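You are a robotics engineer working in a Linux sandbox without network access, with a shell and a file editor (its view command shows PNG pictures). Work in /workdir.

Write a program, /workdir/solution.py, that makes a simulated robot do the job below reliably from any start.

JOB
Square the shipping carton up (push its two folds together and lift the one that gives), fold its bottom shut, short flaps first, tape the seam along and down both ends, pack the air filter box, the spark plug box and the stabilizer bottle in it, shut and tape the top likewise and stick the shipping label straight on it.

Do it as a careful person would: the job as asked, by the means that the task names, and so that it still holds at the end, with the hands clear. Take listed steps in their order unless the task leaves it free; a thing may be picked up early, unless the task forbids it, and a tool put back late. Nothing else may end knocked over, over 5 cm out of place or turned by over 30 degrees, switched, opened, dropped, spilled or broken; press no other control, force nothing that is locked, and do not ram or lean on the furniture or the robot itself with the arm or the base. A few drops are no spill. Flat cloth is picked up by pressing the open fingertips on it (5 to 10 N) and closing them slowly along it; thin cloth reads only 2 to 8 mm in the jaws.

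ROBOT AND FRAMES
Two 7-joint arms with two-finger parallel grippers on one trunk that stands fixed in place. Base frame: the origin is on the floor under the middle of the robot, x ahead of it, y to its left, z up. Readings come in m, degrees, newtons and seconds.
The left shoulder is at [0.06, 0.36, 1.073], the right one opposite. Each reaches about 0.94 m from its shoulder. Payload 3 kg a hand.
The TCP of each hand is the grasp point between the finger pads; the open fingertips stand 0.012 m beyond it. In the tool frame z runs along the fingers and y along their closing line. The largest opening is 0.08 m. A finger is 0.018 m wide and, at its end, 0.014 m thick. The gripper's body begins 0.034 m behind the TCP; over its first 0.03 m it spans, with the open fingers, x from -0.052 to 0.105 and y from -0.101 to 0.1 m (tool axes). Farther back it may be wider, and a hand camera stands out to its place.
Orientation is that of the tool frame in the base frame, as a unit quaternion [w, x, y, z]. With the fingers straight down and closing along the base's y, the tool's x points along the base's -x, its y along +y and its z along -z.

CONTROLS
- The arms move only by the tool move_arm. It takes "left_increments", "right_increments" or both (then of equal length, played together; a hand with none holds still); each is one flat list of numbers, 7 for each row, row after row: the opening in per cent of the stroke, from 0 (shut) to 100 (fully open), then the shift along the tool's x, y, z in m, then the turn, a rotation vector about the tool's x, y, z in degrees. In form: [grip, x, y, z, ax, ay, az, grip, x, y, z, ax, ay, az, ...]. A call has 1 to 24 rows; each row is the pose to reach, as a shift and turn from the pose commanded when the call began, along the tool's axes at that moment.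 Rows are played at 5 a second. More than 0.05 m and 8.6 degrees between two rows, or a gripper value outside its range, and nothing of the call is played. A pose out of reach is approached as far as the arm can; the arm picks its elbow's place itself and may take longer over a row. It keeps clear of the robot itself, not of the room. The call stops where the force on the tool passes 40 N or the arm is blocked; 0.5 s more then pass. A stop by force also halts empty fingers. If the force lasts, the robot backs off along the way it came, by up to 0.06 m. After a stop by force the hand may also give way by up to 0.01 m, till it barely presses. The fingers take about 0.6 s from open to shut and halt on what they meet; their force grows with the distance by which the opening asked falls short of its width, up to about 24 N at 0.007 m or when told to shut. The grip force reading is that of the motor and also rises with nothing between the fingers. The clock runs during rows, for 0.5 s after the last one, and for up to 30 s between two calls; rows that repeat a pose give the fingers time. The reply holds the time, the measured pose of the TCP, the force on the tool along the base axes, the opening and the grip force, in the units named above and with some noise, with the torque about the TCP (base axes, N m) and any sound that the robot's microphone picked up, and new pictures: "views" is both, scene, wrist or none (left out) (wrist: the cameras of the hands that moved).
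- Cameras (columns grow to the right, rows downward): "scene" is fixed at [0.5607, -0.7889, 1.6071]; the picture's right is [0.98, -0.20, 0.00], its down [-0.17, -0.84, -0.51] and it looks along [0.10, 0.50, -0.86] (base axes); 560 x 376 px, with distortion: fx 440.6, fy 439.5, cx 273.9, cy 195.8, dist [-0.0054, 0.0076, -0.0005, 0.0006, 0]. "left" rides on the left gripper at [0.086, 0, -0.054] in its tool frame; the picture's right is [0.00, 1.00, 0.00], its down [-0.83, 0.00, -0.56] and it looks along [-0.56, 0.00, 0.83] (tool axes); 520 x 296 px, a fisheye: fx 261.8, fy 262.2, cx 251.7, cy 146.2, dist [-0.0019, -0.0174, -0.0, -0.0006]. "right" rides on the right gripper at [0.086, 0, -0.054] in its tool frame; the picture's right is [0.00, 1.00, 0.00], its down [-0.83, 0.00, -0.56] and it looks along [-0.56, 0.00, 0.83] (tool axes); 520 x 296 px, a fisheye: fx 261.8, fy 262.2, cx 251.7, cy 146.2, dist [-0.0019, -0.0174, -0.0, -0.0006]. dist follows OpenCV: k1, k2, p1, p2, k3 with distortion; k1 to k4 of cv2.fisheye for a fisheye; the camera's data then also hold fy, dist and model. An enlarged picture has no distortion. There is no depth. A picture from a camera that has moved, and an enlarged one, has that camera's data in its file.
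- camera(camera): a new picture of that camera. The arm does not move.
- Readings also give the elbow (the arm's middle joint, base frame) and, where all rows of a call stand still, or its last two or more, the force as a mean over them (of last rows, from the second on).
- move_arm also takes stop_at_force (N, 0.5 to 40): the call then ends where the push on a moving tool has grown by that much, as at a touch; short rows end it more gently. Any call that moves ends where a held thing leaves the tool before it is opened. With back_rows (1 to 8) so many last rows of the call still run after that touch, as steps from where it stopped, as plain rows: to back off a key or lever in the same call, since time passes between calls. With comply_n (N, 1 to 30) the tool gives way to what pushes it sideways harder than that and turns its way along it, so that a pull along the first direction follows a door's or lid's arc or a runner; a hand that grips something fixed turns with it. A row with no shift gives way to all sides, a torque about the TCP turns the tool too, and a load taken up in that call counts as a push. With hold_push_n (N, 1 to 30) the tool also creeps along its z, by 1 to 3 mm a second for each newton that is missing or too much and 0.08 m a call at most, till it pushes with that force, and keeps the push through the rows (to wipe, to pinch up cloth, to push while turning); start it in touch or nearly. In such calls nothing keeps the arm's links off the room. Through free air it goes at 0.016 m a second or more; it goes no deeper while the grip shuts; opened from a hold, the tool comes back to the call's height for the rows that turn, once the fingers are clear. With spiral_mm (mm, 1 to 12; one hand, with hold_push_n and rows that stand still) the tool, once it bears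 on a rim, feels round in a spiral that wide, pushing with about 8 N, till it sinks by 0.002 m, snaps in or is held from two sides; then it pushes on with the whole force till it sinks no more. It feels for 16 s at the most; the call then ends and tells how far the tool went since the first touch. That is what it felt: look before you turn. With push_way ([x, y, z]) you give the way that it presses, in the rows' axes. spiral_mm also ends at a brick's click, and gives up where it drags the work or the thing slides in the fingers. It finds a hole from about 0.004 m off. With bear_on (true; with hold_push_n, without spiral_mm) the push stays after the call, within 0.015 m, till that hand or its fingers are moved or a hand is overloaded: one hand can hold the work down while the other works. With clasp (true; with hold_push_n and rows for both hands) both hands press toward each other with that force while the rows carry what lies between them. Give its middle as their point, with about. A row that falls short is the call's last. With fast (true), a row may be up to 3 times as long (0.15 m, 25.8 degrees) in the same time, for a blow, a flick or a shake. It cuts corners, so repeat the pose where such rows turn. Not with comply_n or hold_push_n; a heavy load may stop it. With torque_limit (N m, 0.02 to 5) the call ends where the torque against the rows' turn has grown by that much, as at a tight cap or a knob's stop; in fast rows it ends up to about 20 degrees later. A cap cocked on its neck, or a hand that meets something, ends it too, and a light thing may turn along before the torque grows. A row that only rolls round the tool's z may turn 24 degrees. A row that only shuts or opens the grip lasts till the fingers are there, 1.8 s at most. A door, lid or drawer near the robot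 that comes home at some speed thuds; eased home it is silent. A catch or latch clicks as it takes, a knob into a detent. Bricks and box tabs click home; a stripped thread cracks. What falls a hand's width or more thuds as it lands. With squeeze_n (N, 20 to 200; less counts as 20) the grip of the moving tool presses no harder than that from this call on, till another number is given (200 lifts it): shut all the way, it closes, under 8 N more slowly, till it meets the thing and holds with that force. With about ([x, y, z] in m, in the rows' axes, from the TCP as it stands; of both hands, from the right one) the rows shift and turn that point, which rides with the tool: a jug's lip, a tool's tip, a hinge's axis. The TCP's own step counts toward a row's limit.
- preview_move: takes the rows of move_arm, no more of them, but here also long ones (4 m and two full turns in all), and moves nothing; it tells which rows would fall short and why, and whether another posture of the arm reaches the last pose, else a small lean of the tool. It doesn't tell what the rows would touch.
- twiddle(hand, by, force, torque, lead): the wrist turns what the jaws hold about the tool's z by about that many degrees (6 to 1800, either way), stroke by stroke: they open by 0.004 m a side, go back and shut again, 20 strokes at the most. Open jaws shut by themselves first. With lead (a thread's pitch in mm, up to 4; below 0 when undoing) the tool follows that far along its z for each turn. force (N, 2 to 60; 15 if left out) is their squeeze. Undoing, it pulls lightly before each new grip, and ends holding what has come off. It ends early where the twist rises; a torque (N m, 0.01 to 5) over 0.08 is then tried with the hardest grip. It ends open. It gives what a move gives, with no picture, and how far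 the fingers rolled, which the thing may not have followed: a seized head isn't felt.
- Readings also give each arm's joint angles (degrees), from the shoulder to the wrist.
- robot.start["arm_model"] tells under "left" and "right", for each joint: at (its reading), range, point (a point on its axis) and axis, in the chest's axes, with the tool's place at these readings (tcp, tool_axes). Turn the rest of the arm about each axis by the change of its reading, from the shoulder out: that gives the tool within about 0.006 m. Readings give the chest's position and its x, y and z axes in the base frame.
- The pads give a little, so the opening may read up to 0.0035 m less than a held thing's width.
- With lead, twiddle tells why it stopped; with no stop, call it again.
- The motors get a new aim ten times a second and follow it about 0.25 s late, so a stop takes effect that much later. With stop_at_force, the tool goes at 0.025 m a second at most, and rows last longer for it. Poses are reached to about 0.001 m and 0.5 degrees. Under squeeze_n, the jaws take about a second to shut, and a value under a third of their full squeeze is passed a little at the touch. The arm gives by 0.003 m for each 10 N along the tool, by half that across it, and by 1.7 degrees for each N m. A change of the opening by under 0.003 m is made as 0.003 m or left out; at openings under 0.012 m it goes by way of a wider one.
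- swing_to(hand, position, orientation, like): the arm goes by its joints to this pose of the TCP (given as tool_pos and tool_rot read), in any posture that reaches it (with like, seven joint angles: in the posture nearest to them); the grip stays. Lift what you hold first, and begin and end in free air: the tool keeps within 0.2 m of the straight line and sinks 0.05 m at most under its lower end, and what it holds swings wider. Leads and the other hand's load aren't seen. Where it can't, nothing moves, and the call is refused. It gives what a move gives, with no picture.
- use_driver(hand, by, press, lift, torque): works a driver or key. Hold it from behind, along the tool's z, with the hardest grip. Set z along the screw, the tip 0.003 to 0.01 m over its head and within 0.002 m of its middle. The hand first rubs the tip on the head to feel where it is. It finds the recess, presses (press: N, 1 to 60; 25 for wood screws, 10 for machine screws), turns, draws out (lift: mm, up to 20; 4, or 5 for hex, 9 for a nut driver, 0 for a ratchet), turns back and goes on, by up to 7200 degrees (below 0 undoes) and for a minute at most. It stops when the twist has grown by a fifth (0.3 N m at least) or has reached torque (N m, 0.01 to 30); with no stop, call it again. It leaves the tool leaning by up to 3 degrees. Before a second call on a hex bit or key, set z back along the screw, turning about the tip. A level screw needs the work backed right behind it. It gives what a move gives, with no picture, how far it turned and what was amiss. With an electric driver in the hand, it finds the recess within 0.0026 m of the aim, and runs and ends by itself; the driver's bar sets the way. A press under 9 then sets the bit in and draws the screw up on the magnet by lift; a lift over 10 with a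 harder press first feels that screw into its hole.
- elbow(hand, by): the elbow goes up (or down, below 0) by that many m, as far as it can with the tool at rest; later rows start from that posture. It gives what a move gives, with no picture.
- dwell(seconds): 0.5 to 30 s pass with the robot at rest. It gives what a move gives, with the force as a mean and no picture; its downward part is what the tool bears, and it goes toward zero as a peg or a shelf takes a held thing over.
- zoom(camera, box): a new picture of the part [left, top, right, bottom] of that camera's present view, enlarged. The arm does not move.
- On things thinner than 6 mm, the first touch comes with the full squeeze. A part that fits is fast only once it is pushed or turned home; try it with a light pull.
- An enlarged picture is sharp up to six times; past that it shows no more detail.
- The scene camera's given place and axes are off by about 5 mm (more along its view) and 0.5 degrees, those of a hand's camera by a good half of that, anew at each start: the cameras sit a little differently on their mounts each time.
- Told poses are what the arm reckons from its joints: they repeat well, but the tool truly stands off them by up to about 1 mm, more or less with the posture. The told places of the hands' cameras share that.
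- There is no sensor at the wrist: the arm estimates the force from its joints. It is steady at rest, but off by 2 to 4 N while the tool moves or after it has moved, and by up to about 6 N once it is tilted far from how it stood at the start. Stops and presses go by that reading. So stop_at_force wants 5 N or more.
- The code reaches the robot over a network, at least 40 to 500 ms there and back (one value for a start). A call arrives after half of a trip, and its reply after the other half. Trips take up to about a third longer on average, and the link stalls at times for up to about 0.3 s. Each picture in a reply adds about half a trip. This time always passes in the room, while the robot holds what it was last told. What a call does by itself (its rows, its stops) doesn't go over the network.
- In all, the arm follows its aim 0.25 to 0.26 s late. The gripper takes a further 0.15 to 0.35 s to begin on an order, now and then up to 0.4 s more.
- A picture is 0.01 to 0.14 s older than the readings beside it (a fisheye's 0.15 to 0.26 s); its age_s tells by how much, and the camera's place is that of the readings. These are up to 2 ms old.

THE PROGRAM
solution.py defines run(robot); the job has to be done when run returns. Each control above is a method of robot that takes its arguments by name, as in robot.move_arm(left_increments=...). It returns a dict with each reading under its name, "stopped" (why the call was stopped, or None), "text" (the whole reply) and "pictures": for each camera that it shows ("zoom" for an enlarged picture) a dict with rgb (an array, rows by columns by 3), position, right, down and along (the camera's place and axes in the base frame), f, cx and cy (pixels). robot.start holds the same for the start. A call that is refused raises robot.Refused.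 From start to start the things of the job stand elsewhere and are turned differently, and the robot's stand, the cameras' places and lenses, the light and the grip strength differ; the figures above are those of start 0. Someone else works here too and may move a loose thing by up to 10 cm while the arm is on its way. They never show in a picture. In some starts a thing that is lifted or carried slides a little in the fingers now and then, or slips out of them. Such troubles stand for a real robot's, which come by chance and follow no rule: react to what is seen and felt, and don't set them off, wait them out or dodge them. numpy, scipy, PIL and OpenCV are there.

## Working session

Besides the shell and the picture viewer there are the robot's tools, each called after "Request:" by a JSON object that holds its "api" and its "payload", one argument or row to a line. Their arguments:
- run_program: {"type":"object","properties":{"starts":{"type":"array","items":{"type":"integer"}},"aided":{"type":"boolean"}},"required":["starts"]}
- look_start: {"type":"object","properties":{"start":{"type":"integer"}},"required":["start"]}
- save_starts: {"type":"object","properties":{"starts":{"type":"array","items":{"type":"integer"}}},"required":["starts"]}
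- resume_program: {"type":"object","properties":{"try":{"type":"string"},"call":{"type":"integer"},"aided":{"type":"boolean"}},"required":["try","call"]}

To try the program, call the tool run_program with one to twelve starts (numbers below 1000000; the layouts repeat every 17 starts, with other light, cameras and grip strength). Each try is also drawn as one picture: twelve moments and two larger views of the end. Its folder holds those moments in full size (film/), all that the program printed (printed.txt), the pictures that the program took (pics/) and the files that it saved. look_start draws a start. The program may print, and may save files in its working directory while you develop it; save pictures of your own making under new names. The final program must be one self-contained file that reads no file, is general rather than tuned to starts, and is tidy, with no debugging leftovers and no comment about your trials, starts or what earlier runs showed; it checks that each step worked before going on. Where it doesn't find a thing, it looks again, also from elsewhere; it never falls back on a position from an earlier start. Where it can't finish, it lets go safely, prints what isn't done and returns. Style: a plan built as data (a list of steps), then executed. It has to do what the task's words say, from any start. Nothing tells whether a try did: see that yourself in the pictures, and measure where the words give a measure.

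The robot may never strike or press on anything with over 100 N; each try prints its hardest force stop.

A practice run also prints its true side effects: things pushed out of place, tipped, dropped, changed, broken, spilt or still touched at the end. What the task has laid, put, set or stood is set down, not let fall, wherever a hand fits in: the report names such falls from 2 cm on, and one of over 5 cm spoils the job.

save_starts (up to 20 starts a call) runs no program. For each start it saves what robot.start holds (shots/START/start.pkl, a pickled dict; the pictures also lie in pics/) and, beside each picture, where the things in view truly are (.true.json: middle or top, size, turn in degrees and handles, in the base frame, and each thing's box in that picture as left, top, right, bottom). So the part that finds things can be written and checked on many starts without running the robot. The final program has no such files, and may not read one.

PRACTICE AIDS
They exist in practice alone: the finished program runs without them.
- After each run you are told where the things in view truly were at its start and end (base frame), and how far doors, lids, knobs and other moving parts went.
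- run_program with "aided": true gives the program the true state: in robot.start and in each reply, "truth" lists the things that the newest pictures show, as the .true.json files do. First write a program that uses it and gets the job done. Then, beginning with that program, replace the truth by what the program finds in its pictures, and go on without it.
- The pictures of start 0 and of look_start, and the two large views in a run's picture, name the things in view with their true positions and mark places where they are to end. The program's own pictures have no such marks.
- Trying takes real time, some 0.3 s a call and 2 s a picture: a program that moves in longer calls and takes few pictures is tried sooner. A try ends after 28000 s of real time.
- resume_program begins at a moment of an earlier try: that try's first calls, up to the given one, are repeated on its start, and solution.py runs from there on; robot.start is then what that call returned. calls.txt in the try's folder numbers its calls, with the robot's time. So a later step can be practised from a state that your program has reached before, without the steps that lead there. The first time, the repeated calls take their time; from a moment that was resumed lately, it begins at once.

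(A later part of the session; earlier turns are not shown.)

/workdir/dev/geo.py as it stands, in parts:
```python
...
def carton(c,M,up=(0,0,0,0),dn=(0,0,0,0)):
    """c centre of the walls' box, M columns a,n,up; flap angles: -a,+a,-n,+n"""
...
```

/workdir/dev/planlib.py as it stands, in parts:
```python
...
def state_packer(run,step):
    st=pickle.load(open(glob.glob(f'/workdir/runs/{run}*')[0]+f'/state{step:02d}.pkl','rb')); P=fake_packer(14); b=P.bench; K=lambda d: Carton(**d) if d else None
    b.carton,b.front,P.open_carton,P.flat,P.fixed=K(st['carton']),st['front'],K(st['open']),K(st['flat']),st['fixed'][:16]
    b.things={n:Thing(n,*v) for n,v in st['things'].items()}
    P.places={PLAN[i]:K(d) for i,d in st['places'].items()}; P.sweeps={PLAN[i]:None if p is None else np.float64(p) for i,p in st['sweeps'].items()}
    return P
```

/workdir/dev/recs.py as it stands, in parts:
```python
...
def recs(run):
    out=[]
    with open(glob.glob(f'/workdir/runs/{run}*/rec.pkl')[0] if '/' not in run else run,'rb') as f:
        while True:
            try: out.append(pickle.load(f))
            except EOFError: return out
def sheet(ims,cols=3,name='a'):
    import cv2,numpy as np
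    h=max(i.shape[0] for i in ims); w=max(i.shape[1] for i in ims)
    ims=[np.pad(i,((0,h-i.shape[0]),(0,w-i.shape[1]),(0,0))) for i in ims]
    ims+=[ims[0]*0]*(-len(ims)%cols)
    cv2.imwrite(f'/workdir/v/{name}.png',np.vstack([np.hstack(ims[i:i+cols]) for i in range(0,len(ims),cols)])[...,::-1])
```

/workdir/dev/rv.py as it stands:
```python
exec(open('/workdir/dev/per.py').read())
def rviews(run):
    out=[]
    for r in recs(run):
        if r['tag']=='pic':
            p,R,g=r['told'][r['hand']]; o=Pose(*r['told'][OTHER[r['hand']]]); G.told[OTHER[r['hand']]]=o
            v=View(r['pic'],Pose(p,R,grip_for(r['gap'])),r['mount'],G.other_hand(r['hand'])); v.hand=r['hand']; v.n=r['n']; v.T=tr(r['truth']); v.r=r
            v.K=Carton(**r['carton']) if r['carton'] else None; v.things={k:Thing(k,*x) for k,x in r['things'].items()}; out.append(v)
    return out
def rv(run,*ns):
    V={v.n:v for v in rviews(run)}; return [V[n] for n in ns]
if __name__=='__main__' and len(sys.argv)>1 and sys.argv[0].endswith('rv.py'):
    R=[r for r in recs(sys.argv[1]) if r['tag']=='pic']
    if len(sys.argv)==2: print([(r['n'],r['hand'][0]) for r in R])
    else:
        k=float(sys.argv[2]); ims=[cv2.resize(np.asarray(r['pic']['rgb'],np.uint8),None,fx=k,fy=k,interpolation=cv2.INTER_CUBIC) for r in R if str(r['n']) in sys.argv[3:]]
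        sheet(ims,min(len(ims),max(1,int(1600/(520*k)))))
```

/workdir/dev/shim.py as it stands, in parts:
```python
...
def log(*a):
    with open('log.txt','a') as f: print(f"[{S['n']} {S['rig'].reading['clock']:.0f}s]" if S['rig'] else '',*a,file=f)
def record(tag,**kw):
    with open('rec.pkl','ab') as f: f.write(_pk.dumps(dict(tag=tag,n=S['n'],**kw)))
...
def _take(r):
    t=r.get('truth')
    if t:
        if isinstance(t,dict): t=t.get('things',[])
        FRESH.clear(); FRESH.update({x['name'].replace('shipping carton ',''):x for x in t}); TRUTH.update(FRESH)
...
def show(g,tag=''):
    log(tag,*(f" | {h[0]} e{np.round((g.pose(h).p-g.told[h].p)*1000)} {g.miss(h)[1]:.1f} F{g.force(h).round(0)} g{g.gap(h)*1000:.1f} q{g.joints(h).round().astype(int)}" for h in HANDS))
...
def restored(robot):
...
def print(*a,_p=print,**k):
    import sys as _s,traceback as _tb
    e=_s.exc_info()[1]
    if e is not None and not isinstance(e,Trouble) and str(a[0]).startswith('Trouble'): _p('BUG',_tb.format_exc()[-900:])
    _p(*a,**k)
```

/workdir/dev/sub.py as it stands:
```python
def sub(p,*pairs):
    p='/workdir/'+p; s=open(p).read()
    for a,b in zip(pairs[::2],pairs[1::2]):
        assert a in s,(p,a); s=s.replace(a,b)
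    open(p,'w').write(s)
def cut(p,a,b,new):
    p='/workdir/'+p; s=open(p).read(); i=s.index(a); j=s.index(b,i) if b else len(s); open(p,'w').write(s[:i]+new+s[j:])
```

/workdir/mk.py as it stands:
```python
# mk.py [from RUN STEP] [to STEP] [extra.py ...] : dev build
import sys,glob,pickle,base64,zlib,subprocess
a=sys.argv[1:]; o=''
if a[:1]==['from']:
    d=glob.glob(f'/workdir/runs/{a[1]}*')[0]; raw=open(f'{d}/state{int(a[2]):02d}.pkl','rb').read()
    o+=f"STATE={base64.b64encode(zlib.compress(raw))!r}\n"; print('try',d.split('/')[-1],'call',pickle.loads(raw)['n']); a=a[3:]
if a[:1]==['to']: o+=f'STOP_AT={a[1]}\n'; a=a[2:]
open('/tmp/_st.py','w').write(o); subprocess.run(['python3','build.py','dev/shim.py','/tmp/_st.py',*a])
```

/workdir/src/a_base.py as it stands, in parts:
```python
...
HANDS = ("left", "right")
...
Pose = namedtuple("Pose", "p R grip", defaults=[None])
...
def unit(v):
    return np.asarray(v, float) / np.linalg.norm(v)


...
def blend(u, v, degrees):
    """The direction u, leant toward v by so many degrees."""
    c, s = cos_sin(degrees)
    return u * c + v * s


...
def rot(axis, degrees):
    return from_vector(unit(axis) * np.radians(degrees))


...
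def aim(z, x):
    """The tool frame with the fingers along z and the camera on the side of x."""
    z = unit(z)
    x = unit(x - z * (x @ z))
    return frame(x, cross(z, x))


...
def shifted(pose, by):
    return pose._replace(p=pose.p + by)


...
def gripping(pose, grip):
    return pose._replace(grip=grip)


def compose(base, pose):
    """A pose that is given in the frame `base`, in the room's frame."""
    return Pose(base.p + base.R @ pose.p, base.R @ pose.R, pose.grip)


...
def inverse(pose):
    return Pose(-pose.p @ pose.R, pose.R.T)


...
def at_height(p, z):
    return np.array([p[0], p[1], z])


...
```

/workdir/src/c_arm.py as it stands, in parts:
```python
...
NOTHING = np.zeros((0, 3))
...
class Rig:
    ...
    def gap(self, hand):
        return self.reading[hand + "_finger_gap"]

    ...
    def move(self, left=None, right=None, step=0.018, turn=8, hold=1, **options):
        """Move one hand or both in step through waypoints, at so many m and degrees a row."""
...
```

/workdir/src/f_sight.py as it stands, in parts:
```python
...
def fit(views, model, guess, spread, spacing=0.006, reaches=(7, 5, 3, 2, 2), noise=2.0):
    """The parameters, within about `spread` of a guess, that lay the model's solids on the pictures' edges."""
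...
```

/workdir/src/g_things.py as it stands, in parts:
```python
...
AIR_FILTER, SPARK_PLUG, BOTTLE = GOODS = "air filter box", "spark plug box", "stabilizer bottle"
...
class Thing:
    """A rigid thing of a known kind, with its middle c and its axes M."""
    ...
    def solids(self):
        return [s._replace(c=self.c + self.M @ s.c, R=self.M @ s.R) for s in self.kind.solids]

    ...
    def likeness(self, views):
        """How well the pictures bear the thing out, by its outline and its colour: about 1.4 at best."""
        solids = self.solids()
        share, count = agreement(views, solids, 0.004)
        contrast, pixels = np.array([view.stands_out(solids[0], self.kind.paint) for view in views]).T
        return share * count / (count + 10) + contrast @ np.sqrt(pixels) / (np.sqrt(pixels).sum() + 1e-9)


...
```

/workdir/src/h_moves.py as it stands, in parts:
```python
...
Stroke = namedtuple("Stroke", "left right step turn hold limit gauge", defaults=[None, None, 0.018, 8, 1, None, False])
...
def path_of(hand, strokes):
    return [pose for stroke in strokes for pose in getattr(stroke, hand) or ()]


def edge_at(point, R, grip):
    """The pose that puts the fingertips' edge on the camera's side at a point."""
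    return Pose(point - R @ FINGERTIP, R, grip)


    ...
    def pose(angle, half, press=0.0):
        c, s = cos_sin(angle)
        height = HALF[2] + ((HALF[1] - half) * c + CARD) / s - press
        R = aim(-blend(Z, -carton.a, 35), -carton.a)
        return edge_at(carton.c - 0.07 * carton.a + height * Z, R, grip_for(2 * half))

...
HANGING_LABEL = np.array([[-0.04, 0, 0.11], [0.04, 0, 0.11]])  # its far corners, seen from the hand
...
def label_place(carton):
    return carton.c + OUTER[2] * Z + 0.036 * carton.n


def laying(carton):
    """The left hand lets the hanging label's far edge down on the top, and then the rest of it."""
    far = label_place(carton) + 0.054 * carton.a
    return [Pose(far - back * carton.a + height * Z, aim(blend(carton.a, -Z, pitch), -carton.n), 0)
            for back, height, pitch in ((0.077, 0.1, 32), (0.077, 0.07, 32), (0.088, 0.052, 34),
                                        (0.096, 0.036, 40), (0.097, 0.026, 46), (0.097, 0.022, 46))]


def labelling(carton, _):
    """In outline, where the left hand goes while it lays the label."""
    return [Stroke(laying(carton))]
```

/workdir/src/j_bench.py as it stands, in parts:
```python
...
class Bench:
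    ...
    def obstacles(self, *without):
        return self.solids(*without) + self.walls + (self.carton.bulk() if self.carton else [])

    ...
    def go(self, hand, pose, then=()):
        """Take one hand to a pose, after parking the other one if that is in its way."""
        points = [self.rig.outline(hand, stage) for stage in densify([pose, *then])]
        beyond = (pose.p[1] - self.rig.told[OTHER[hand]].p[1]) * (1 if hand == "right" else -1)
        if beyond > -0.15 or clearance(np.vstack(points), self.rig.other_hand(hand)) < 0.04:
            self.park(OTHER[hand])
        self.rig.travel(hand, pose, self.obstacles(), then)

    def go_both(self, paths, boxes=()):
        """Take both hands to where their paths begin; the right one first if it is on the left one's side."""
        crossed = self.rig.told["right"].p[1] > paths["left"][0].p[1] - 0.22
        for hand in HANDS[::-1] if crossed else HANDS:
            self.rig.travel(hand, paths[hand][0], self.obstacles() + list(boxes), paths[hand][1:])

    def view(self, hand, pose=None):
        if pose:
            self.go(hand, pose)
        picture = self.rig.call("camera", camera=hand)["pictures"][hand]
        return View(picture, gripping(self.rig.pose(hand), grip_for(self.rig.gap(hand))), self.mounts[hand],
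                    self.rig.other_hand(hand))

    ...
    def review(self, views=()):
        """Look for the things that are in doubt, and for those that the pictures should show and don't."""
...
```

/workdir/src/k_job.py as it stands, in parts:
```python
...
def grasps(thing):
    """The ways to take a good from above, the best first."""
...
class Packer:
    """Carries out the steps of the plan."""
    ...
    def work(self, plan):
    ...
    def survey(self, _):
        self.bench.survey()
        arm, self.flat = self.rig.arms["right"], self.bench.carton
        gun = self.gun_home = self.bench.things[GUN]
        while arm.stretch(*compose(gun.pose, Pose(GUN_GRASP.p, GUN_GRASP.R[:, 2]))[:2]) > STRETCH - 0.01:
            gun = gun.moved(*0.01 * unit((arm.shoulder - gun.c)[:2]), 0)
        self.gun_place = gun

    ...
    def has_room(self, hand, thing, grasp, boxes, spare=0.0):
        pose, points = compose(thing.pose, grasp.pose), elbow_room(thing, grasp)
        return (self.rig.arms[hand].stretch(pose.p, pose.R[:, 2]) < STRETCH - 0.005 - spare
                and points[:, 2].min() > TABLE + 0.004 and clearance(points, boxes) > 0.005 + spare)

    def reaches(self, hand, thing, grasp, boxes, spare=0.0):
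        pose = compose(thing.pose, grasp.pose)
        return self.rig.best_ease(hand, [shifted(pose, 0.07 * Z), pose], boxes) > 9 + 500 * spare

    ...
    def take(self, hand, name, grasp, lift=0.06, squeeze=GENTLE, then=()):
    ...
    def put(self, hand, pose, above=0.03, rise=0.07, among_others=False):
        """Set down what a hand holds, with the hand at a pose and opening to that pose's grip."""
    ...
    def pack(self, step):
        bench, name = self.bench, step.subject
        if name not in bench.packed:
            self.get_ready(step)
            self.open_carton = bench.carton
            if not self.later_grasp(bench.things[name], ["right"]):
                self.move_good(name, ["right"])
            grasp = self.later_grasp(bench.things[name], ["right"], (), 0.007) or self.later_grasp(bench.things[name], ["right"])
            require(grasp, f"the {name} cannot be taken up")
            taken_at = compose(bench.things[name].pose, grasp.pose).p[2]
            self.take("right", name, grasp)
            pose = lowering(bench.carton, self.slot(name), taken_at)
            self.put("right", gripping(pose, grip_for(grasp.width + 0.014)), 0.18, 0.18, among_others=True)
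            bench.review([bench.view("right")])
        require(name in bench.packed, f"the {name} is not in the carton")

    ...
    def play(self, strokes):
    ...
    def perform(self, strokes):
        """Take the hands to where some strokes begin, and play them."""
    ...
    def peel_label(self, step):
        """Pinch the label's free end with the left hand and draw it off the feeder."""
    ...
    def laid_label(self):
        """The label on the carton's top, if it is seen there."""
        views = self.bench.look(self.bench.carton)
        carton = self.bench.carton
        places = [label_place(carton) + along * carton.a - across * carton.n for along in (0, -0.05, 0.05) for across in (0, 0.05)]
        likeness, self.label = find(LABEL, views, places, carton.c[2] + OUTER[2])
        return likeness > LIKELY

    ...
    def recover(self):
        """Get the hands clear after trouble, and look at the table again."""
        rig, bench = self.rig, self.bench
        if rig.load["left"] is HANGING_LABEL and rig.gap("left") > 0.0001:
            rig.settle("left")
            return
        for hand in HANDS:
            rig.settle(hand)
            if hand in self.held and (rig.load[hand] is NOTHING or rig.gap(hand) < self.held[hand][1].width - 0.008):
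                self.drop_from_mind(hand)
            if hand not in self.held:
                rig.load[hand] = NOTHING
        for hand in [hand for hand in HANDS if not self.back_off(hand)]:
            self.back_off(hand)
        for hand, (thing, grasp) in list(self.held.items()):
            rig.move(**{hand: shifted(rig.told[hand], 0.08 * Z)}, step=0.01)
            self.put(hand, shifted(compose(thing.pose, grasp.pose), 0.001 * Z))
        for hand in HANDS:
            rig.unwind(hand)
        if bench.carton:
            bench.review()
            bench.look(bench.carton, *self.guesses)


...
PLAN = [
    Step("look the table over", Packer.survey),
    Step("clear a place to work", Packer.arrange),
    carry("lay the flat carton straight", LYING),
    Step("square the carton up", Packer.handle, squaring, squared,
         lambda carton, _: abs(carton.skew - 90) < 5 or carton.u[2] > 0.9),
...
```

```bash
cd /workdir && cp -r src bak/src_094 && python3 - <<'E'
exec(open('dev/sub.py').read())
cut('src/h_moves.py','def labelling(carton, _):',None,'') if False else None
s=open('src/h_moves.py').read()
i=s.index('def labelling(carton, _):')
s=s[:i]+'''def labelling(carton, _):
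    """The left hand lays the label; the right one holds its far end down while the left finger comes off the glue."""
    def holding(along, height, lean):
        return edge_at(label_place(carton) + along * carton.a + height * Z, aim(-blend(Z, carton.a, lean), carton.a), 30)

    path, waiting, over = laying(carton), holding(0.08, 0.09, 10), holding(0.04, 0.012, 26)
    loose = gripping(shifted(path[-1], 0.003 * blend(Z, carton.a, 46)), 10)
    return [Stroke(path[:1], [waiting]), Stroke(path, step=0.005, turn=3),
            Stroke(right=[over], step=0.012), Stroke(right=[holding(0.04, -0.005, 26)], step=0.004),
            Stroke([loose], hold=5), Stroke([shifted(loose, -0.06 * blend(carton.a, -Z, 20))], step=0.003),
            Stroke(right=[over, waiting])]
'''
open('src/h_moves.py','w').write(s)
sub('src/k_job.py','''        carton = bench.carton
        path = laying(carton)
        bench.go("left", path[0], path)
        rig.move(left=path, step=0.005, turn=3, hold=4)
        rig.load["left"] = NOTHING
        loose = gripping(shifted(path[-1], 0.003 * blend(Z, carton.a, 46)), 10)
        rig.move(left=loose, hold=5)
        rig.move(left=shifted(loose, -0.04 * blend(carton.a, -Z, 20)), step=0.005)
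''','''        self.perform(step.strokes(bench.carton, bench.carton))
        rig.load["left"] = NOTHING
''','HANGING_LABEL and rig.gap("left") > 0.0001:','HANGING_LABEL and 0.0001 < rig.gap("left") < 0.003:')
E
cat > /tmp/x1.py <<'E'
def run(robot):
    P,i=restored(robot); rig,bench=P.rig,P.bench; step=PLAN[i]
    P.peel_label(step); rig.load["left"]=HANGING_LABEL
    st=labelling(bench.carton,None)
    bench.go_both({h:path_of(h,st) for h in HANDS})
    for s in st[1:5]: P.play([s]); show(rig); bench.view("right")
    loose=rig.told["left"]
    for f in np.arange(1,11)/10:
        rig.move(left=shifted(loose,f*(st[5].left[0].p-loose.p)),step=0.003,hold=2); show(rig,f)
        if round(f*10)%2==0: bench.view("right")
    P.play(st[6:]); rig.load["left"]=NOTHING
    log(P.laid_label()); P.work(PLAN[i+1:])
E
python3 mk.py from 094_start48 23 /tmp/x1.py
```

```text
2446 lines
try 094_start48 call 423
```

Request:
{"api": "resume_program", "payload": {
  "try": "094_start48",
  "call": 423
}}

```text
start 48: the program ran to its end; ended at 1310 s after 53 calls; force stops 0; side effects: none; picture: runs/096_start48/film.png
truly, at the start (base frame, m): shipping carton middle [0.665, -0.193, 0.742], turned -93.0 degrees; air filter box middle [0.626, 0.103, 0.756], turned 55.0 degrees; shipping carton inside top [0.62, -0.191, 0.818], turned -93.0 degrees; spark plug box middle [0.751, 0.05, 0.753], turned 20.0 degrees; stabilizer bottle middle [0.834, 0.151, 0.779], turned 73.0 degrees; shipping label middle [0.865, 0.033, 0.815], turned -108.0 degrees; shipping carton back bottom flap middle [0.569, -0.338, 0.751], turned to 0.0 degrees (shut 90.0, open 0.0); shipping carton right bottom flap middle [0.571, -0.373, 0.744], turned to -0.0 degrees (shut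 90.0, open 0.0); shipping carton back wall middle [0.657, -0.343, 0.751], turned to 178.0 degrees (shut 90.0, open 0.0); shipping carton right wall middle [0.655, -0.378, 0.744], turned to 2.0 degrees (shut 90.0, open 0.0); shipping carton front bottom flap middle [0.576, -0.188, 0.742], turned to 0.0 degrees (shut 90.0, open 0.0); shipping carton left bottom flap middle [0.582, -0.154, 0.748], turned to 0.0 degrees (shut 90.0, open 0.0); shipping carton back top flap middle [0.746, -0.347, 0.751], turned to 0.0 degrees (shut 90.0, open 0.0); shipping carton left wall middle [0.666, -0.158, 0.748], turned to 2.0 degrees (shut 90.0, open 0.0); shipping carton right top flap middle [0.74, -0.382, 0.744], turned to -0.0 degrees (shut 90.0, open 0.0); shipping carton front top flap middle [0.753, -0.197, 0.742], turned to 0.0 degrees (shut 90.0, open 0.0)
truly, at the end (base frame, m): shipping carton middle [0.669, -0.143, 0.792], turned 1.0 degrees; shipping label middle [0.669, -0.185, 0.845], turned -89.0 degrees
truly, parts that move: shipping carton back bottom flap turns from 90 (shut) to 0 (open) degrees: 0 at the start, 0 to 0 on the way, 0 at the end; shipping carton right bottom flap turns from 90 (shut) to 0 (open) degrees: -0 at the start, -0 to -0 on the way, -0 at the end; shipping carton back wall turns from 90 (shut) to 0 (open) degrees: 178 at the start, 90.8 to 178 on the way, 90.8 at the end; shipping carton right wall turns from 90 (shut) to 0 (open) degrees: 2 at the start, 2 to 89.2 on the way, 89.2 at the end; shipping carton front bottom flap turns from 90 (shut) to 0 (open) degrees: 0 at the start, 0 to 0 on the way, 0 at the end; shipping carton left bottom flap turns from 90 (shut) to 0 (open) degrees: 0 at the start, 0 to 0 on the way, 0 at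 the end; shipping carton back top flap turns from 90 (shut) to 0 (open) degrees: 0 at the start, 0 to 90.3 on the way, 90.2 at the end; shipping carton left wall turns from 90 (shut) to 0 (open) degrees: 2 at the start, 2 to 89.2 on the way, 89.2 at the end
Done.
```

```bash
cd /workdir && cut -c1-175 runs/096_start48/log.txt | sed -E 's/q\[[^]]*\]//g' | head -32; python3 dev/rv.py 096_start48
```

```text
[427 1180s]    sought  label feeder c[0.8639 0.0332 0.815 ] yaw-18
[436 1221s]   | l e[1. 0. 1.] 0.1 F[ 3. -1.  1.] g0.3   | r e[-0. -0. -0.] 0.4 F[ 0. -1.  1.] g23.8 
[438 1224s]   | l e[1. 0. 1.] 0.2 F[2. 0. 0.] g0.3   | r e[-0. -1. -0.] 0.4 F[0. 1. 1.] g23.8 
[440 1227s]   | l e[ 1.  1. -0.] 0.2 F[ 3. -0. -3.] g0.3   | r e[ 0. -1.  6.] 0.4 F[-6. -1. 14.] g23.5 q[  -8   59   35   65  -22   88 -15
[442 1230s]   | l e[0. 0. 0.] 0.3 F[1. 1. 0.] g8.9   | r e[ 0. -1.  6.] 0.5 F[-6. -1. 13.] g23.5 
[444 1232s] 0.1  | l e[1. 1. 1.] 0.3 F[ 2.  2. -0.] g8.9   | r e[ 0. -1.  6.] 0.5 F[-5. -1. 13.] g23.5 q[  -8   59   35   65  -22   88 -15
[445 1234s] 0.2  | l e[1. 0. 1.] 0.3 F[ 2.  2. -0.] g8.9   | r e[ 0. -1.  6.] 0.5 F[-5. -1. 13.] g23.5 q[  -8   59   35   65  -22   88 -15
[447 1236s] 0.3  | l e[ 1. -0.  1.] 0.3 F[ 2.  2. -1.] g8.9   | r e[ 0. -1.  6.] 0.5 F[-5. -0. 13.] g23.5 q[  -8   59   35   65  -22   88 
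[448 1238s] 0.4  | l e[1. 1. 1.] 0.3 F[ 2.  2. -0.] g8.9   | r e[ 0. -1.  6.] 0.5 F[-5. -1. 13.] g23.5 q[  -8   59   35   65  -22   88 -15
[450 1240s] 0.5  | l e[1. 1. 0.] 0.3 F[ 2.  2. -0.] g8.9   | r e[ 0. -1.  6.] 0.5 F[-5. -0. 13.] g23.5 q[  -8   59   35   65  -22   88 -15
[451 1242s] 0.6  | l e[1. 0. 1.] 0.3 F[ 2.  2. -0.] g8.9   | r e[ 0. -1.  6.] 0.5 F[-5. -1. 13.] g23.5 q[  -8   59   35   65  -22   88 -15
[453 1244s] 0.7  | l e[1. 1. 1.] 0.3 F[3. 1. 1.] g8.9   | r e[ 1. -1.  6.] 0.3 F[-3. -2. 14.] g23.5 
[454 1246s] 0.8  | l e[1. 0. 1.] 0.3 F[2. 1. 0.] g8.9   | r e[ 1. -1.  6.] 0.3 F[-3. -2. 14.] g23.5 
[456 1248s] 0.9  | l e[1. 1. 1.] 0.3 F[3. 1. 0.] g8.9   | r e[ 1. -1.  6.] 0.3 F[-3. -2. 14.] g23.5 
[457 1250s] 1.0  | l e[1. 0. 1.] 0.3 F[3. 1. 0.] g8.9   | r e[ 1. -1.  6.] 0.3 F[-3. -2. 14.] g23.5 
[463 1269s]    swing left [ 31.   4.   5. 114.   6.  51. -27.] -> [ 28.   4.   8. 114.   5.  52. -27.]
[465 1269s]    look [0.62] 0.62 1 c[ 0.6703 -0.2217  0.7922] a[1.   0.01 0.  ] yaw0.6 u[0. 0. 1.] skew91 fl[90. 90. 90. 90.] 
[465 1269s] True
[465 1269s] == 24 press the label down  cpu5
[473 1298s]    look [0.62] 0.62 1 c[ 0.6706 -0.2213  0.7922] a[1.   0.01 0.  ] yaw0.4 u[0. 0. 1.] skew91 fl[90. 90. 90. 90.] 
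[473 1298s] == 25 put the tape gun back  cpu7
[473 1298s] == 26 take the hands away  cpu7
[(425, 'l'), (427, 'l'), (437, 'r'), (439, 'r'), (441, 'r'), (443, 'r'), (446, 'r'), (449, 'r'), (452, 'r'), (455, 'r'), (458, 'r'), (464, 'l'), (465, 'r'), (472, 'l'), (473, 'r')]
```

```bash
cd /workdir && python3 dev/rv.py 096_start48 1 441 446 449 452 455 458 464 465 472
```

```text
(no output)
```

View /workdir/v/a.png

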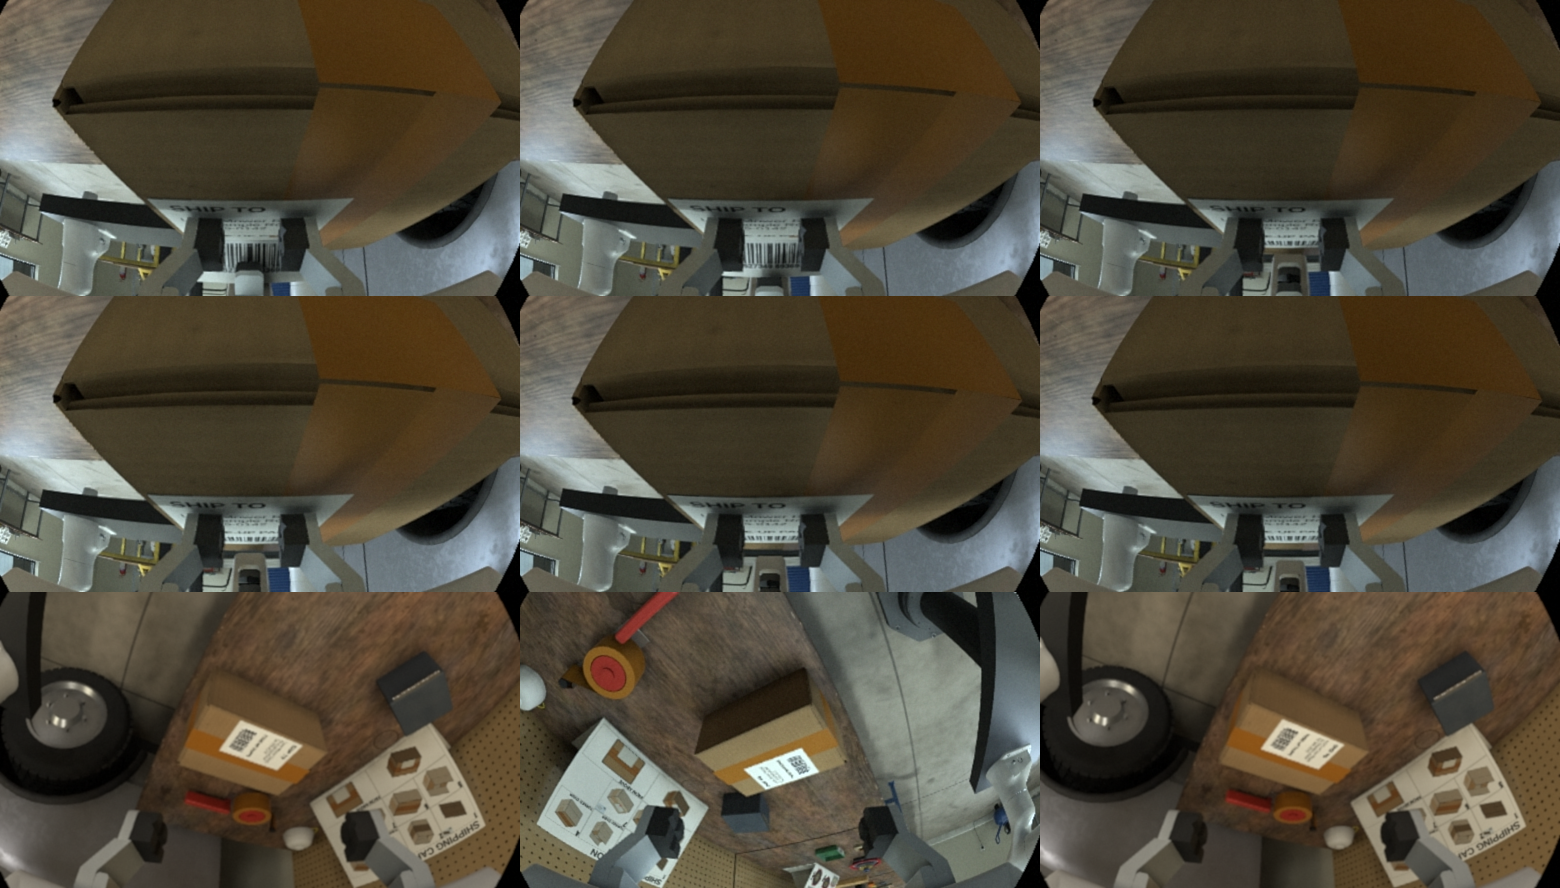

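```bash
cd /workdir && cat src/a_base.py | sed -n 1,150p | grep -v '^$' | cut -c1-140; cat > /tmp/x2.py <<'E'
def run(robot):
    P=Packer(robot); S['rig']=P.rig; _take(robot.start); rig,bench=P.rig,P.bench
    P.survey(None)
    for name in GOODS:
        for off in (0,0.015,-0.03):
            t=bench.things[name]; boxes=bench.obstacles(name)
            if name==BOTTLE and off: continue
            for g in grasps(t):
                line=unit(at_height((t.M@g.pose.R)[:,0],0)); g2=g._replace(pose=shifted(g.pose,t.M.T@line*off))
                hand=next((h for h in HANDS if P.has_room(h,t,g2,boxes) and P.reaches(h,t,g2,boxes)),None)
                if hand: break
            else: continue
            P.take(hand,name,g2); bench.view(hand); record('held',name=name,grasp=tuple(g.pose),off=off,width=g.width)
            P.put(hand,shifted(compose(t.pose,g2.pose),0.0005*Z)); bench.review([bench.view(hand)])
E
python3 mk.py /tmp/x2.py
```

```text
"""Set up a shipping carton, pack it, tape it shut and label it, with two arms."""
import contextlib
import copy
import functools
import heapq
import itertools
from collections import namedtuple
import cv2
import numpy as np
from scipy.spatial.transform import Rotation
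X, Y, Z = np.eye(3)
HANDS = ("left", "right")
OTHER = dict(zip(HANDS, HANDS[::-1]))
TABLE = 0.74
class Trouble(Exception):
    """A step did not go as it should."""
def require(condition, complaint):
    if not condition:
        raise Trouble(complaint)
# ---------------------------------------------------------------- geometry
Pose = namedtuple("Pose", "p R grip", defaults=[None])
Box = namedtuple("Box", "c R half round", defaults=[False])
def unit(v):
    return np.asarray(v, float) / np.linalg.norm(v)
def cos_sin(degrees):
    return np.cos(np.radians(degrees)), np.sin(np.radians(degrees))
def blend(u, v, degrees):
    """The direction u, leant toward v by so many degrees."""
    c, s = cos_sin(degrees)
    return u * c + v * s
def heading(degrees):
    return blend(X, Y, degrees)
def bearing(v):
    return float(np.degrees(np.arctan2(v[1], v[0])))
def wrap(degrees, period=360):
    return (degrees + period / 2) % period - period / 2
def from_vector(v):
    return cv2.Rodrigues(np.asarray(v, float))[0]
def to_vector(R):
    return Rotation.from_matrix(R).as_rotvec()
def rot(axis, degrees):
    return from_vector(unit(axis) * np.radians(degrees))
def angle_between(A, B):
    return float(np.degrees(np.arccos(np.clip((np.trace(A.T @ B) - 1) / 2, -1, 1))))
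def aim(z, x):
    """The tool frame with the fingers along z and the camera on the side of x."""
    z = unit(z)
    x = unit(x - z * (x @ z))
    return frame(x, cross(z, x))
def level(yaw):
    return frame(heading(yaw), heading(yaw + 90))
def shifted(pose, by):
    return pose._replace(p=pose.p + by)
def backed(pose, distance):
    return shifted(pose, -distance * pose.R[:, 2])
def gripping(pose, grip):
    return pose._replace(grip=grip)
def compose(base, pose):
    """A pose that is given in the frame `base`, in the room's frame."""
    return Pose(base.p + base.R @ pose.p, base.R @ pose.R, pose.grip)
def relative(base, pose):
    """A pose in the room, in the frame `base`."""
    return Pose((pose.p - base.p) @ base.R, base.R.T @ pose.R, pose.grip)
def inverse(pose):
    return Pose(-pose.p @ pose.R, pose.R.T)
def cross(u, v):
    return np.array([u[1] * v[2] - u[2] * v[1], u[2] * v[0] - u[0] * v[2], u[0] * v[1] - u[1] * v[0]])
def frame(x, y):
    return np.array([x, y, cross(x, y)]).T
def block(c, R, *half):
    return Box(np.asarray(c, float), R, np.array(half))
def drum(c, R, radius, half_height):
    """A cylinder about the third axis of R."""
    return Box(np.asarray(c, float), R, np.array([radius, radius, half_height]), True)
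def skin(box):
    """The corners of a box, or points round the rims of a cylinder."""
    rim = [heading(turn) for turn in range(0, 360, 30)] if box.round else [X + Y, X - Y, Y - X, -X - Y]
    return box.c + (np.vstack([rim - Z, rim + Z]) * box.half) @ box.R.T
def at_height(p, z):
    return np.array([p[0], p[1], z])
def distance_to(box, points):
    """Signed distance of each point from a box."""
    d = np.abs((points - box.c) @ box.R)
    if box.round:
        d = np.stack([np.hypot(d[..., 0], d[..., 1]), d[..., 2]], -1) - box.half[1:]
    else:
        d = d - box.half
    return np.linalg.norm(np.maximum(d, 0), axis=-1) + np.minimum(d.max(-1), 0)
DOWN = aim(-Z, -X)
2447 lines
```

Request:
{"api": "run_program", "payload": {
  "starts": [44,45]
}}

```text
start 44: the program crashed; ended at 156 s after 80 calls; force stops 0; side effects: none; picture: runs/097_start44/film.png
truly, at the start (base frame, m): shipping carton middle [0.71, -0.28, 0.742], turned -90.0 degrees; air filter box middle [0.805, 0.106, 0.756], turned 30.0 degrees; shipping carton inside top [0.665, -0.28, 0.818], turned -90.0 degrees; spark plug box middle [0.739, -0.017, 0.753], turned -20.0 degrees; stabilizer bottle middle [0.67, 0.096, 0.779], turned -91.0 degrees; shipping label middle [0.85, -0.025, 0.815], turned -90.0 degrees; shipping carton front bottom flap middle [0.621, -0.28, 0.742], turned to 0.0 degrees (shut 90.0, open 0.0); shipping carton back bottom flap middle [0.621, -0.43, 0.751], turned to 0.0 degrees (shut 90.0, open 0.0); shipping carton left bottom flap middle [0.625, -0.245, 0.748], turned to 0.0 degrees (shut 90.0, open 0.0); label feeder middle [0.876, -0.025, 0.777], turned -90.0 degrees; shipping carton right bottom flap middle [0.625, -0.465,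 0.744], turned to -0.0 degrees (shut 90.0, open 0.0); pawl block middle [0.69, 0.465, 0.748], turned -90.0 degrees; scrap tray middle [0.83, 0.435, 0.755], turned -90.0 degrees; shipping carton left wall middle [0.71, -0.245, 0.748], turned to 2.0 degrees (shut 90.0, open 0.0)
truly, at the end (base frame, m): shipping carton middle [0.71, -0.28, 0.742], turned -90.0 degrees; air filter box middle [0.807, 0.101, 0.756], turned 32.0 degrees; shipping carton inside top [0.665, -0.28, 0.818], turned -90.0 degrees; spark plug box middle [0.746, -0.019, 0.753], turned -21.0 degrees; stabilizer bottle middle [0.67, 0.096, 0.779], turned -91.0 degrees; shipping label middle [0.85, -0.025, 0.815], turned -90.0 degrees; label feeder middle [0.876, -0.025, 0.777], turned -90.0 degrees; shipping carton left wall middle [0.71, -0.245, 0.748], turned to 2.0 degrees (shut 90.0, open 0.0); shipping carton left top flap middle [0.795, -0.245, 0.748], turned to 0.0 degrees (shut 90.0, open 0.0); shipping carton left bottom flap middle [0.625, -0.245, 0.748], turned to 0.0 degrees (shut 90.0, open 0.0); shipping carton front top flap middle [0.799, -0.28, 0.742], turned to 0.0 degrees (shut 90.0, open 0.0); shipping carton front bottom flap middle [0.621, -0.28, 0.742], turned to 0.0 degrees (shut 90.0, open 0.0); shipping carton back wall middle [0.71, -0.43, 0.751], turned to 178.0 degrees (shut 90.0, open 0.0); shipping carton back top flap middle [0.799, -0.43, 0.751], turned to 0.0 degrees (shut 90.0, open 0.0); shipping carton right bottom flap middle [0.625, -0.465, 0.744], turned to -0.0 degrees (shut 90.0, open 0.0); shipping carton back bottom flap middle [0.621, -0.43, 0.751], turned to 0.0 degrees (shut 90.0, open 0.0)
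truly, parts that move: shipping carton front bottom flap turns from 90 (shut) to 0 (open) degrees: 0 at the start, 0 to 0 on the way, 0 at the end; shipping carton back bottom flap turns from 90 (shut) to 0 (open) degrees: 0 at the start, 0 to 0 on the way, 0 at the end; shipping carton left bottom flap turns from 90 (shut) to 0 (open) degrees: 0 at the start, 0 to 0 on the way, 0 at the end; shipping carton right bottom flap turns from 90 (shut) to 0 (open) degrees: -0 at the start, -0 to -0 on the way, -0 at the end; shipping carton left wall turns from 90 (shut) to 0 (open) degrees: 2 at the start, 2 to 2 on the way, 2 at the end; shipping carton back wall turns from 90 (shut) to 0 (open) degrees: 178 at the start, 178 to 178 on the way, 178 at the end; shipping carton right wall turns from 90 (shut) to 0 (open) degrees: 2 at the start, 2 to 2 on the way, 2 at the end; shipping carton back top flap turns from 90 (shut) to 0 (open) degrees: 0 at the start, 0 to 0 on the way, 0 at the end
Traceback (most recent call last):
  File "solution.py", line 2446, in run
    P.take(hand,name,g2); bench.view(hand); record('held',name=name,grasp=tuple(g.pose),off=off,width=g.width)
    ~~~~~~^^^^^^^^^^^^^^
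  File "solution.py", line 2330, in <lambda>
    def deco(f): setattr(cls,name,lambda self,*a,**k: f(old,self,*a,**k))
                                                      ~^^^^^^^^^^^^^^^^^
  File "solution.py", line 2382, in _
    log('   take',hand,name); old(self,hand,name,*a,**k); log('   taken gap',mm(self.rig.gap(hand)),self.rig.reading[hand+'_grasp_force'])
                              ~~~^^^^^^^^^^^^^^^^^^^^^^^
  File "solution.py", line 1946, in take
    rig.move(**{hand: shifted(rig.told[hand], lift * Z)}, step=0.012)
    ~~~~~~~~^^^^^^^^^^^^^^^^^^^^^^^^^^^^^^^^^^^^^^^^^^^^^^^^^^^^^^^^^
  File "solution.py", line 420, in move
    return self.play({hand: r[1:] + r[-1:] * hold for hand, r in rows.items()}, **options)
           ~~~~~~~~~^^^^^^^^^^^^^^^^^^^^^^^^^^^^^^^^^^^^^^^^^^^^^^^^^^^^^^^^^^^^^^^^^^^^^^
  File "solution.py", line 406, in play
    require(not short, f"the {' and '.join(short)} arm stopped short ({stopped or 'out of reach'})")
    ~~~~~~~^^^^^^^^^^^^^^^^^^^^^^^^^^^^^^^^^^^^^^^^^^^^^^^^^^^^^^^^^^^^^^^^^^^^^^^^^^^^^^^^^^^^^^^^^
  File "solution.py", line 25, in require
    raise Trouble(complaint)
<run_path>.Trouble: the left arm stopped short (stopped in row 5 (left hand): the held thing left the tool; the commanded pose is now the measured one)

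start 45: the program crashed; ended at 183 s after 86 calls; force stops 0; side effects: none; picture: runs/097_start45/film.png
truly, at the start (base frame, m): shipping carton middle [0.765, -0.272, 0.742], turned -90.0 degrees; air filter box middle [0.619, -0.006, 0.756], turned -98.0 degrees; shipping carton inside top [0.72, -0.272, 0.818], turned -90.0 degrees; spark plug box middle [0.728, 0.009, 0.753], turned 105.0 degrees; stabilizer bottle middle [0.73, 0.1, 0.779], turned -145.0 degrees; shipping label middle [0.852, 0.109, 0.815], turned -62.0 degrees; shipping carton back bottom flap middle [0.676, -0.422, 0.751], turned to 0.0 degrees (shut 90.0, open 0.0); shipping carton front bottom flap middle [0.676, -0.272, 0.742], turned to 0.0 degrees (shut 90.0, open 0.0); shipping carton left bottom flap middle [0.679, -0.237, 0.748], turned to 0.0 degrees (shut 90.0, open 0.0); shipping carton back wall middle [0.765, -0.422, 0.751], turned to 178.0 degrees (shut 90.0, open 0.0); shipping carton left wall middle [0.764, -0.237, 0.748], turned to 2.0 degrees (shut 90.0, open 0.0); label feeder middle [0.875, 0.121, 0.777], turned -62.0 degrees; shipping carton back top flap middle [0.854, -0.421, 0.751], turned to 0.0 degrees (shut 90.0, open 0.0)
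truly, at the end (base frame, m): shipping carton middle [0.765, -0.272, 0.742], turned -90.0 degrees; air filter box middle [0.622, -0.003, 0.756], turned -98.0 degrees; spark plug box middle [0.728, 0.008, 0.753], turned 104.0 degrees; stabilizer bottle middle [0.73, 0.1, 0.779], turned -145.0 degrees; shipping label middle [0.852, 0.109, 0.815], turned -62.0 degrees; label feeder middle [0.875, 0.121, 0.777], turned -62.0 degrees; shipping carton left wall middle [0.764, -0.237, 0.748], turned to 2.0 degrees (shut 90.0, open 0.0); shipping carton left bottom flap middle [0.679, -0.237, 0.748], turned to 0.0 degrees (shut 90.0, open 0.0); shipping carton left top flap middle [0.849, -0.236, 0.748], turned to 0.0 degrees (shut 90.0, open 0.0); shipping carton front bottom flap middle [0.676, -0.272, 0.742], turned to 0.0 degrees (shut 90.0, open 0.0); shipping carton front top flap middle [0.853, -0.272, 0.742], turned to 0.0 degrees (shut 90.0, open 0.0); carton leaflet middle [1.052, -0.265, 0.873], turned -110.0 degrees; shipping carton back wall middle [0.765, -0.422, 0.751], turned to 178.0 degrees (shut 90.0, open 0.0); shipping carton back bottom flap middle [0.676, -0.422, 0.751], turned to 0.0 degrees (shut 90.0, open 0.0); shipping carton back top flap middle [0.854, -0.421, 0.751], turned to 0.0 degrees (shut 90.0, open 0.0)
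truly, parts that move: shipping carton back bottom flap turns from 90 (shut) to 0 (open) degrees: 0 at the start, 0 to 0 on the way, 0 at the end; shipping carton front bottom flap turns from 90 (shut) to 0 (open) degrees: 0 at the start, 0 to 0 on the way, 0 at the end; shipping carton left bottom flap turns from 90 (shut) to 0 (open) degrees: 0 at the start, 0 to 0 on the way, 0 at the end; shipping carton back wall turns from 90 (shut) to 0 (open) degrees: 178 at the start, 178 to 178 on the way, 178 at the end; shipping carton left wall turns from 90 (shut) to 0 (open) degrees: 2 at the start, 2 to 2 on the way, 2 at the end; shipping carton back top flap turns from 90 (shut) to 0 (open) degrees: 0 at the start, 0 to 0 on the way, 0 at the end; shipping carton left top flap turns from 90 (shut) to 0 (open) degrees: 0 at the start, 0 to 0 on the way, 0 at the end; shipping carton front top flap turns from 90 (shut) to 0 (open) degrees: 0 at the start, 0 to 0 on the way, 0 at the end
Traceback (most recent call last):
  File "solution.py", line 2446, in run
    P.take(hand,name,g2); bench.view(hand); record('held',name=name,grasp=tuple(g.pose),off=off,width=g.width)
    ~~~~~~^^^^^^^^^^^^^^
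  File "solution.py", line 2330, in <lambda>
    def deco(f): setattr(cls,name,lambda self,*a,**k: f(old,self,*a,**k))
                                                      ~^^^^^^^^^^^^^^^^^
  File "solution.py", line 2382, in _
    log('   take',hand,name); old(self,hand,name,*a,**k); log('   taken gap',mm(self.rig.gap(hand)),self.rig.reading[hand+'_grasp_force'])
                              ~~~^^^^^^^^^^^^^^^^^^^^^^^
  File "solution.py", line 1936, in take
    require(bench.confirm(name, [bench.view(hand)]), f"the {name} is not where it was")
    ~~~~~~~^^^^^^^^^^^^^^^^^^^^^^^^^^^^^^^^^^^^^^^^^^^^^^^^^^^^^^^^^^^^^^^^^^^^^^^^^^^^
  File "solution.py", line 25, in require
    raise Trouble(complaint)
<run_path>.Trouble: the spark plug box is not where it was
```

```bash
cd /workdir && cat > /tmp/h1.py <<'E'
exec(open('/workdir/dev/rv.py').read().split("if __name__")[0])
ims=[];H=[]
for run in ('097_start44','097_start45'):
    V={v.n:v for v in rviews(run)}
    for r in recs(run):
        if r['tag']=='held': H.append((V[r['n']],r))
if __name__=='__main__':
    print([(r['name'][:3],r['off']) for v,r in H])
    sheet([np.asarray(v.r['pic']['rgb'],np.uint8) for v,r in H],3)
E
python3 /tmp/h1.py; grep -E "take|confirm|sought|STOP" runs/097_start45/log.txt | tail -7 | cut -c1-140
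```

```text
[('air', 0), ('air', 0.015), ('air', -0.03), ('spa', 0), ('air', 0), ('air', 0.015), ('air', -0.03), ('spa', 0), ('spa', 0.015)]
[69 143s]    sought  spark plug box c[0.7284 0.0087 0.753 ] yaw105
[69 143s]    take left spark plug box
[72 154s]    confirm True 1.28 moved[-2.4 -0.6  0. ] spark plug box c[0.726  0.0081 0.753 ] yaw105
[76 163s]    taken gap 25.2 18.0
[83 172s]    sought  spark plug box c[0.7275 0.0078 0.753 ] yaw104
[83 172s]    take right spark plug box
[86 183s]    confirm False 0.55 moved[0. 0. 0.] spark plug box c[0.7275 0.0078 0.753 ] yaw104
```

View /workdir/v/a.png

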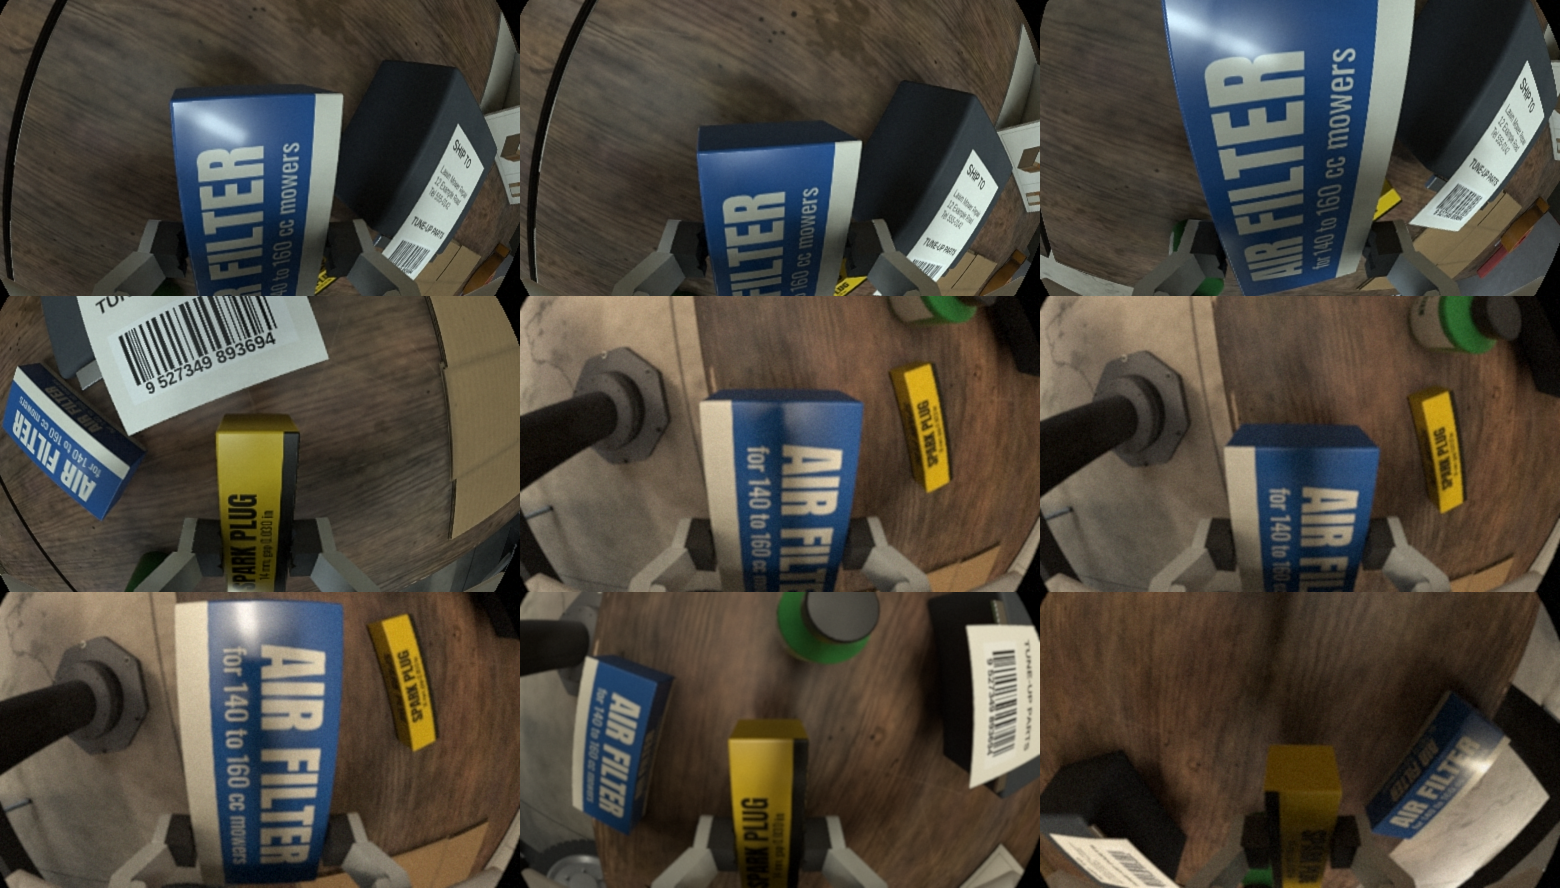

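```bash
cd /workdir && cat > /tmp/h2.py <<'E'
__name__='x'; exec(open('/tmp/h1.py').read()); import time
def seen_in_jaws(view, hand_pose, name, grasp):
    def held(v):
        return Thing(name, *compose(hand_pose, compose(Pose(v[0] * X + v[1] * Z, rot(Y, v[2])), inverse(grasp)))[:2])
    slides = [fit([view], lambda v: held(v).solids(), [x, 0, turn], [0.008, 0.003, 10], 0.004)
              for x in np.arange(-0.06, 0.061, 0.006) for turn in (0,-25,25)]
    L=[held(v).likeness([view]) for v in slides]
    v0=fit([view], lambda v: held(v).solids(), [0, 0, 0], [0.008, 0.003, 10], 0.004)
    return [(round(L[i],2),(slides[i]*[1000,1000,1]).round()) for i in np.argsort(L)[::-1][:2]],round(held(v0).likeness([view]),2),(v0*[1000,1000,1]).round()
for v,r in H:
    p,R,g=v.r['told'][v.hand]; t=time.time()
    print(r['name'][:3],r['off'],*seen_in_jaws(v,Pose(p,R),r['name'],Pose(*r['grasp'])),round(time.time()-t,1))
E
python3 /tmp/h2.py | sed 's/np.float64//g; s/array//g'; python3 dev/rv.py 097_start45 1.2 83 86
```

```text
air 0 [((1.06), ([ 2., -4.,  0.])), ((0.74), ([-4., -4.,  2.]))] 1.06 [ 2. -4.  0.] 0.5
air 0.015 [((1.1), ([-17.,  -0.,   1.])), ((0.96), ([-14.,  -1.,  -5.]))] 0.73 [ 1. -5.  3.] 0.5
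air -0.03 [((0.99), ([37., -3., -1.])), ((0.88), ([40., -3., -2.]))] 0.65 [ 0. -2.  1.] 0.5
spa 0 [((1.08), ([ 1., -1.,  1.])), ((1.05), ([  8.,  -0., -23.]))] 1.08 [ 1. -1.  1.] 0.4
air 0 [((0.91), ([ 1., -0.,  0.])), ((0.66), ([-6.,  0., 25.]))] 0.91 [ 1. -0.  0.] 0.5
air 0.015 [((1.01), ([-14.,  -3.,  -0.])), ((0.78), ([-19.,   0.,  23.]))] 0.56 [-0. -1.  1.] 0.5
air -0.03 [((0.66), ([29., -0.,  2.])), ((0.59), ([-10.,  -3.,  -3.]))] 0.43 [-1.  3.  4.] 0.5
spa 0 [((1.24), ([ 1., -1., -0.])), ((1.17), ([  7.,  -0., -22.]))] 1.24 [ 1. -1. -0.] 0.4
spa 0.015 [((1.21), ([-13.,  -2.,  -3.])), ((1.1), ([-13.,  -1.,   5.]))] 0.71 [ 1. -0.  2.] 0.5
```

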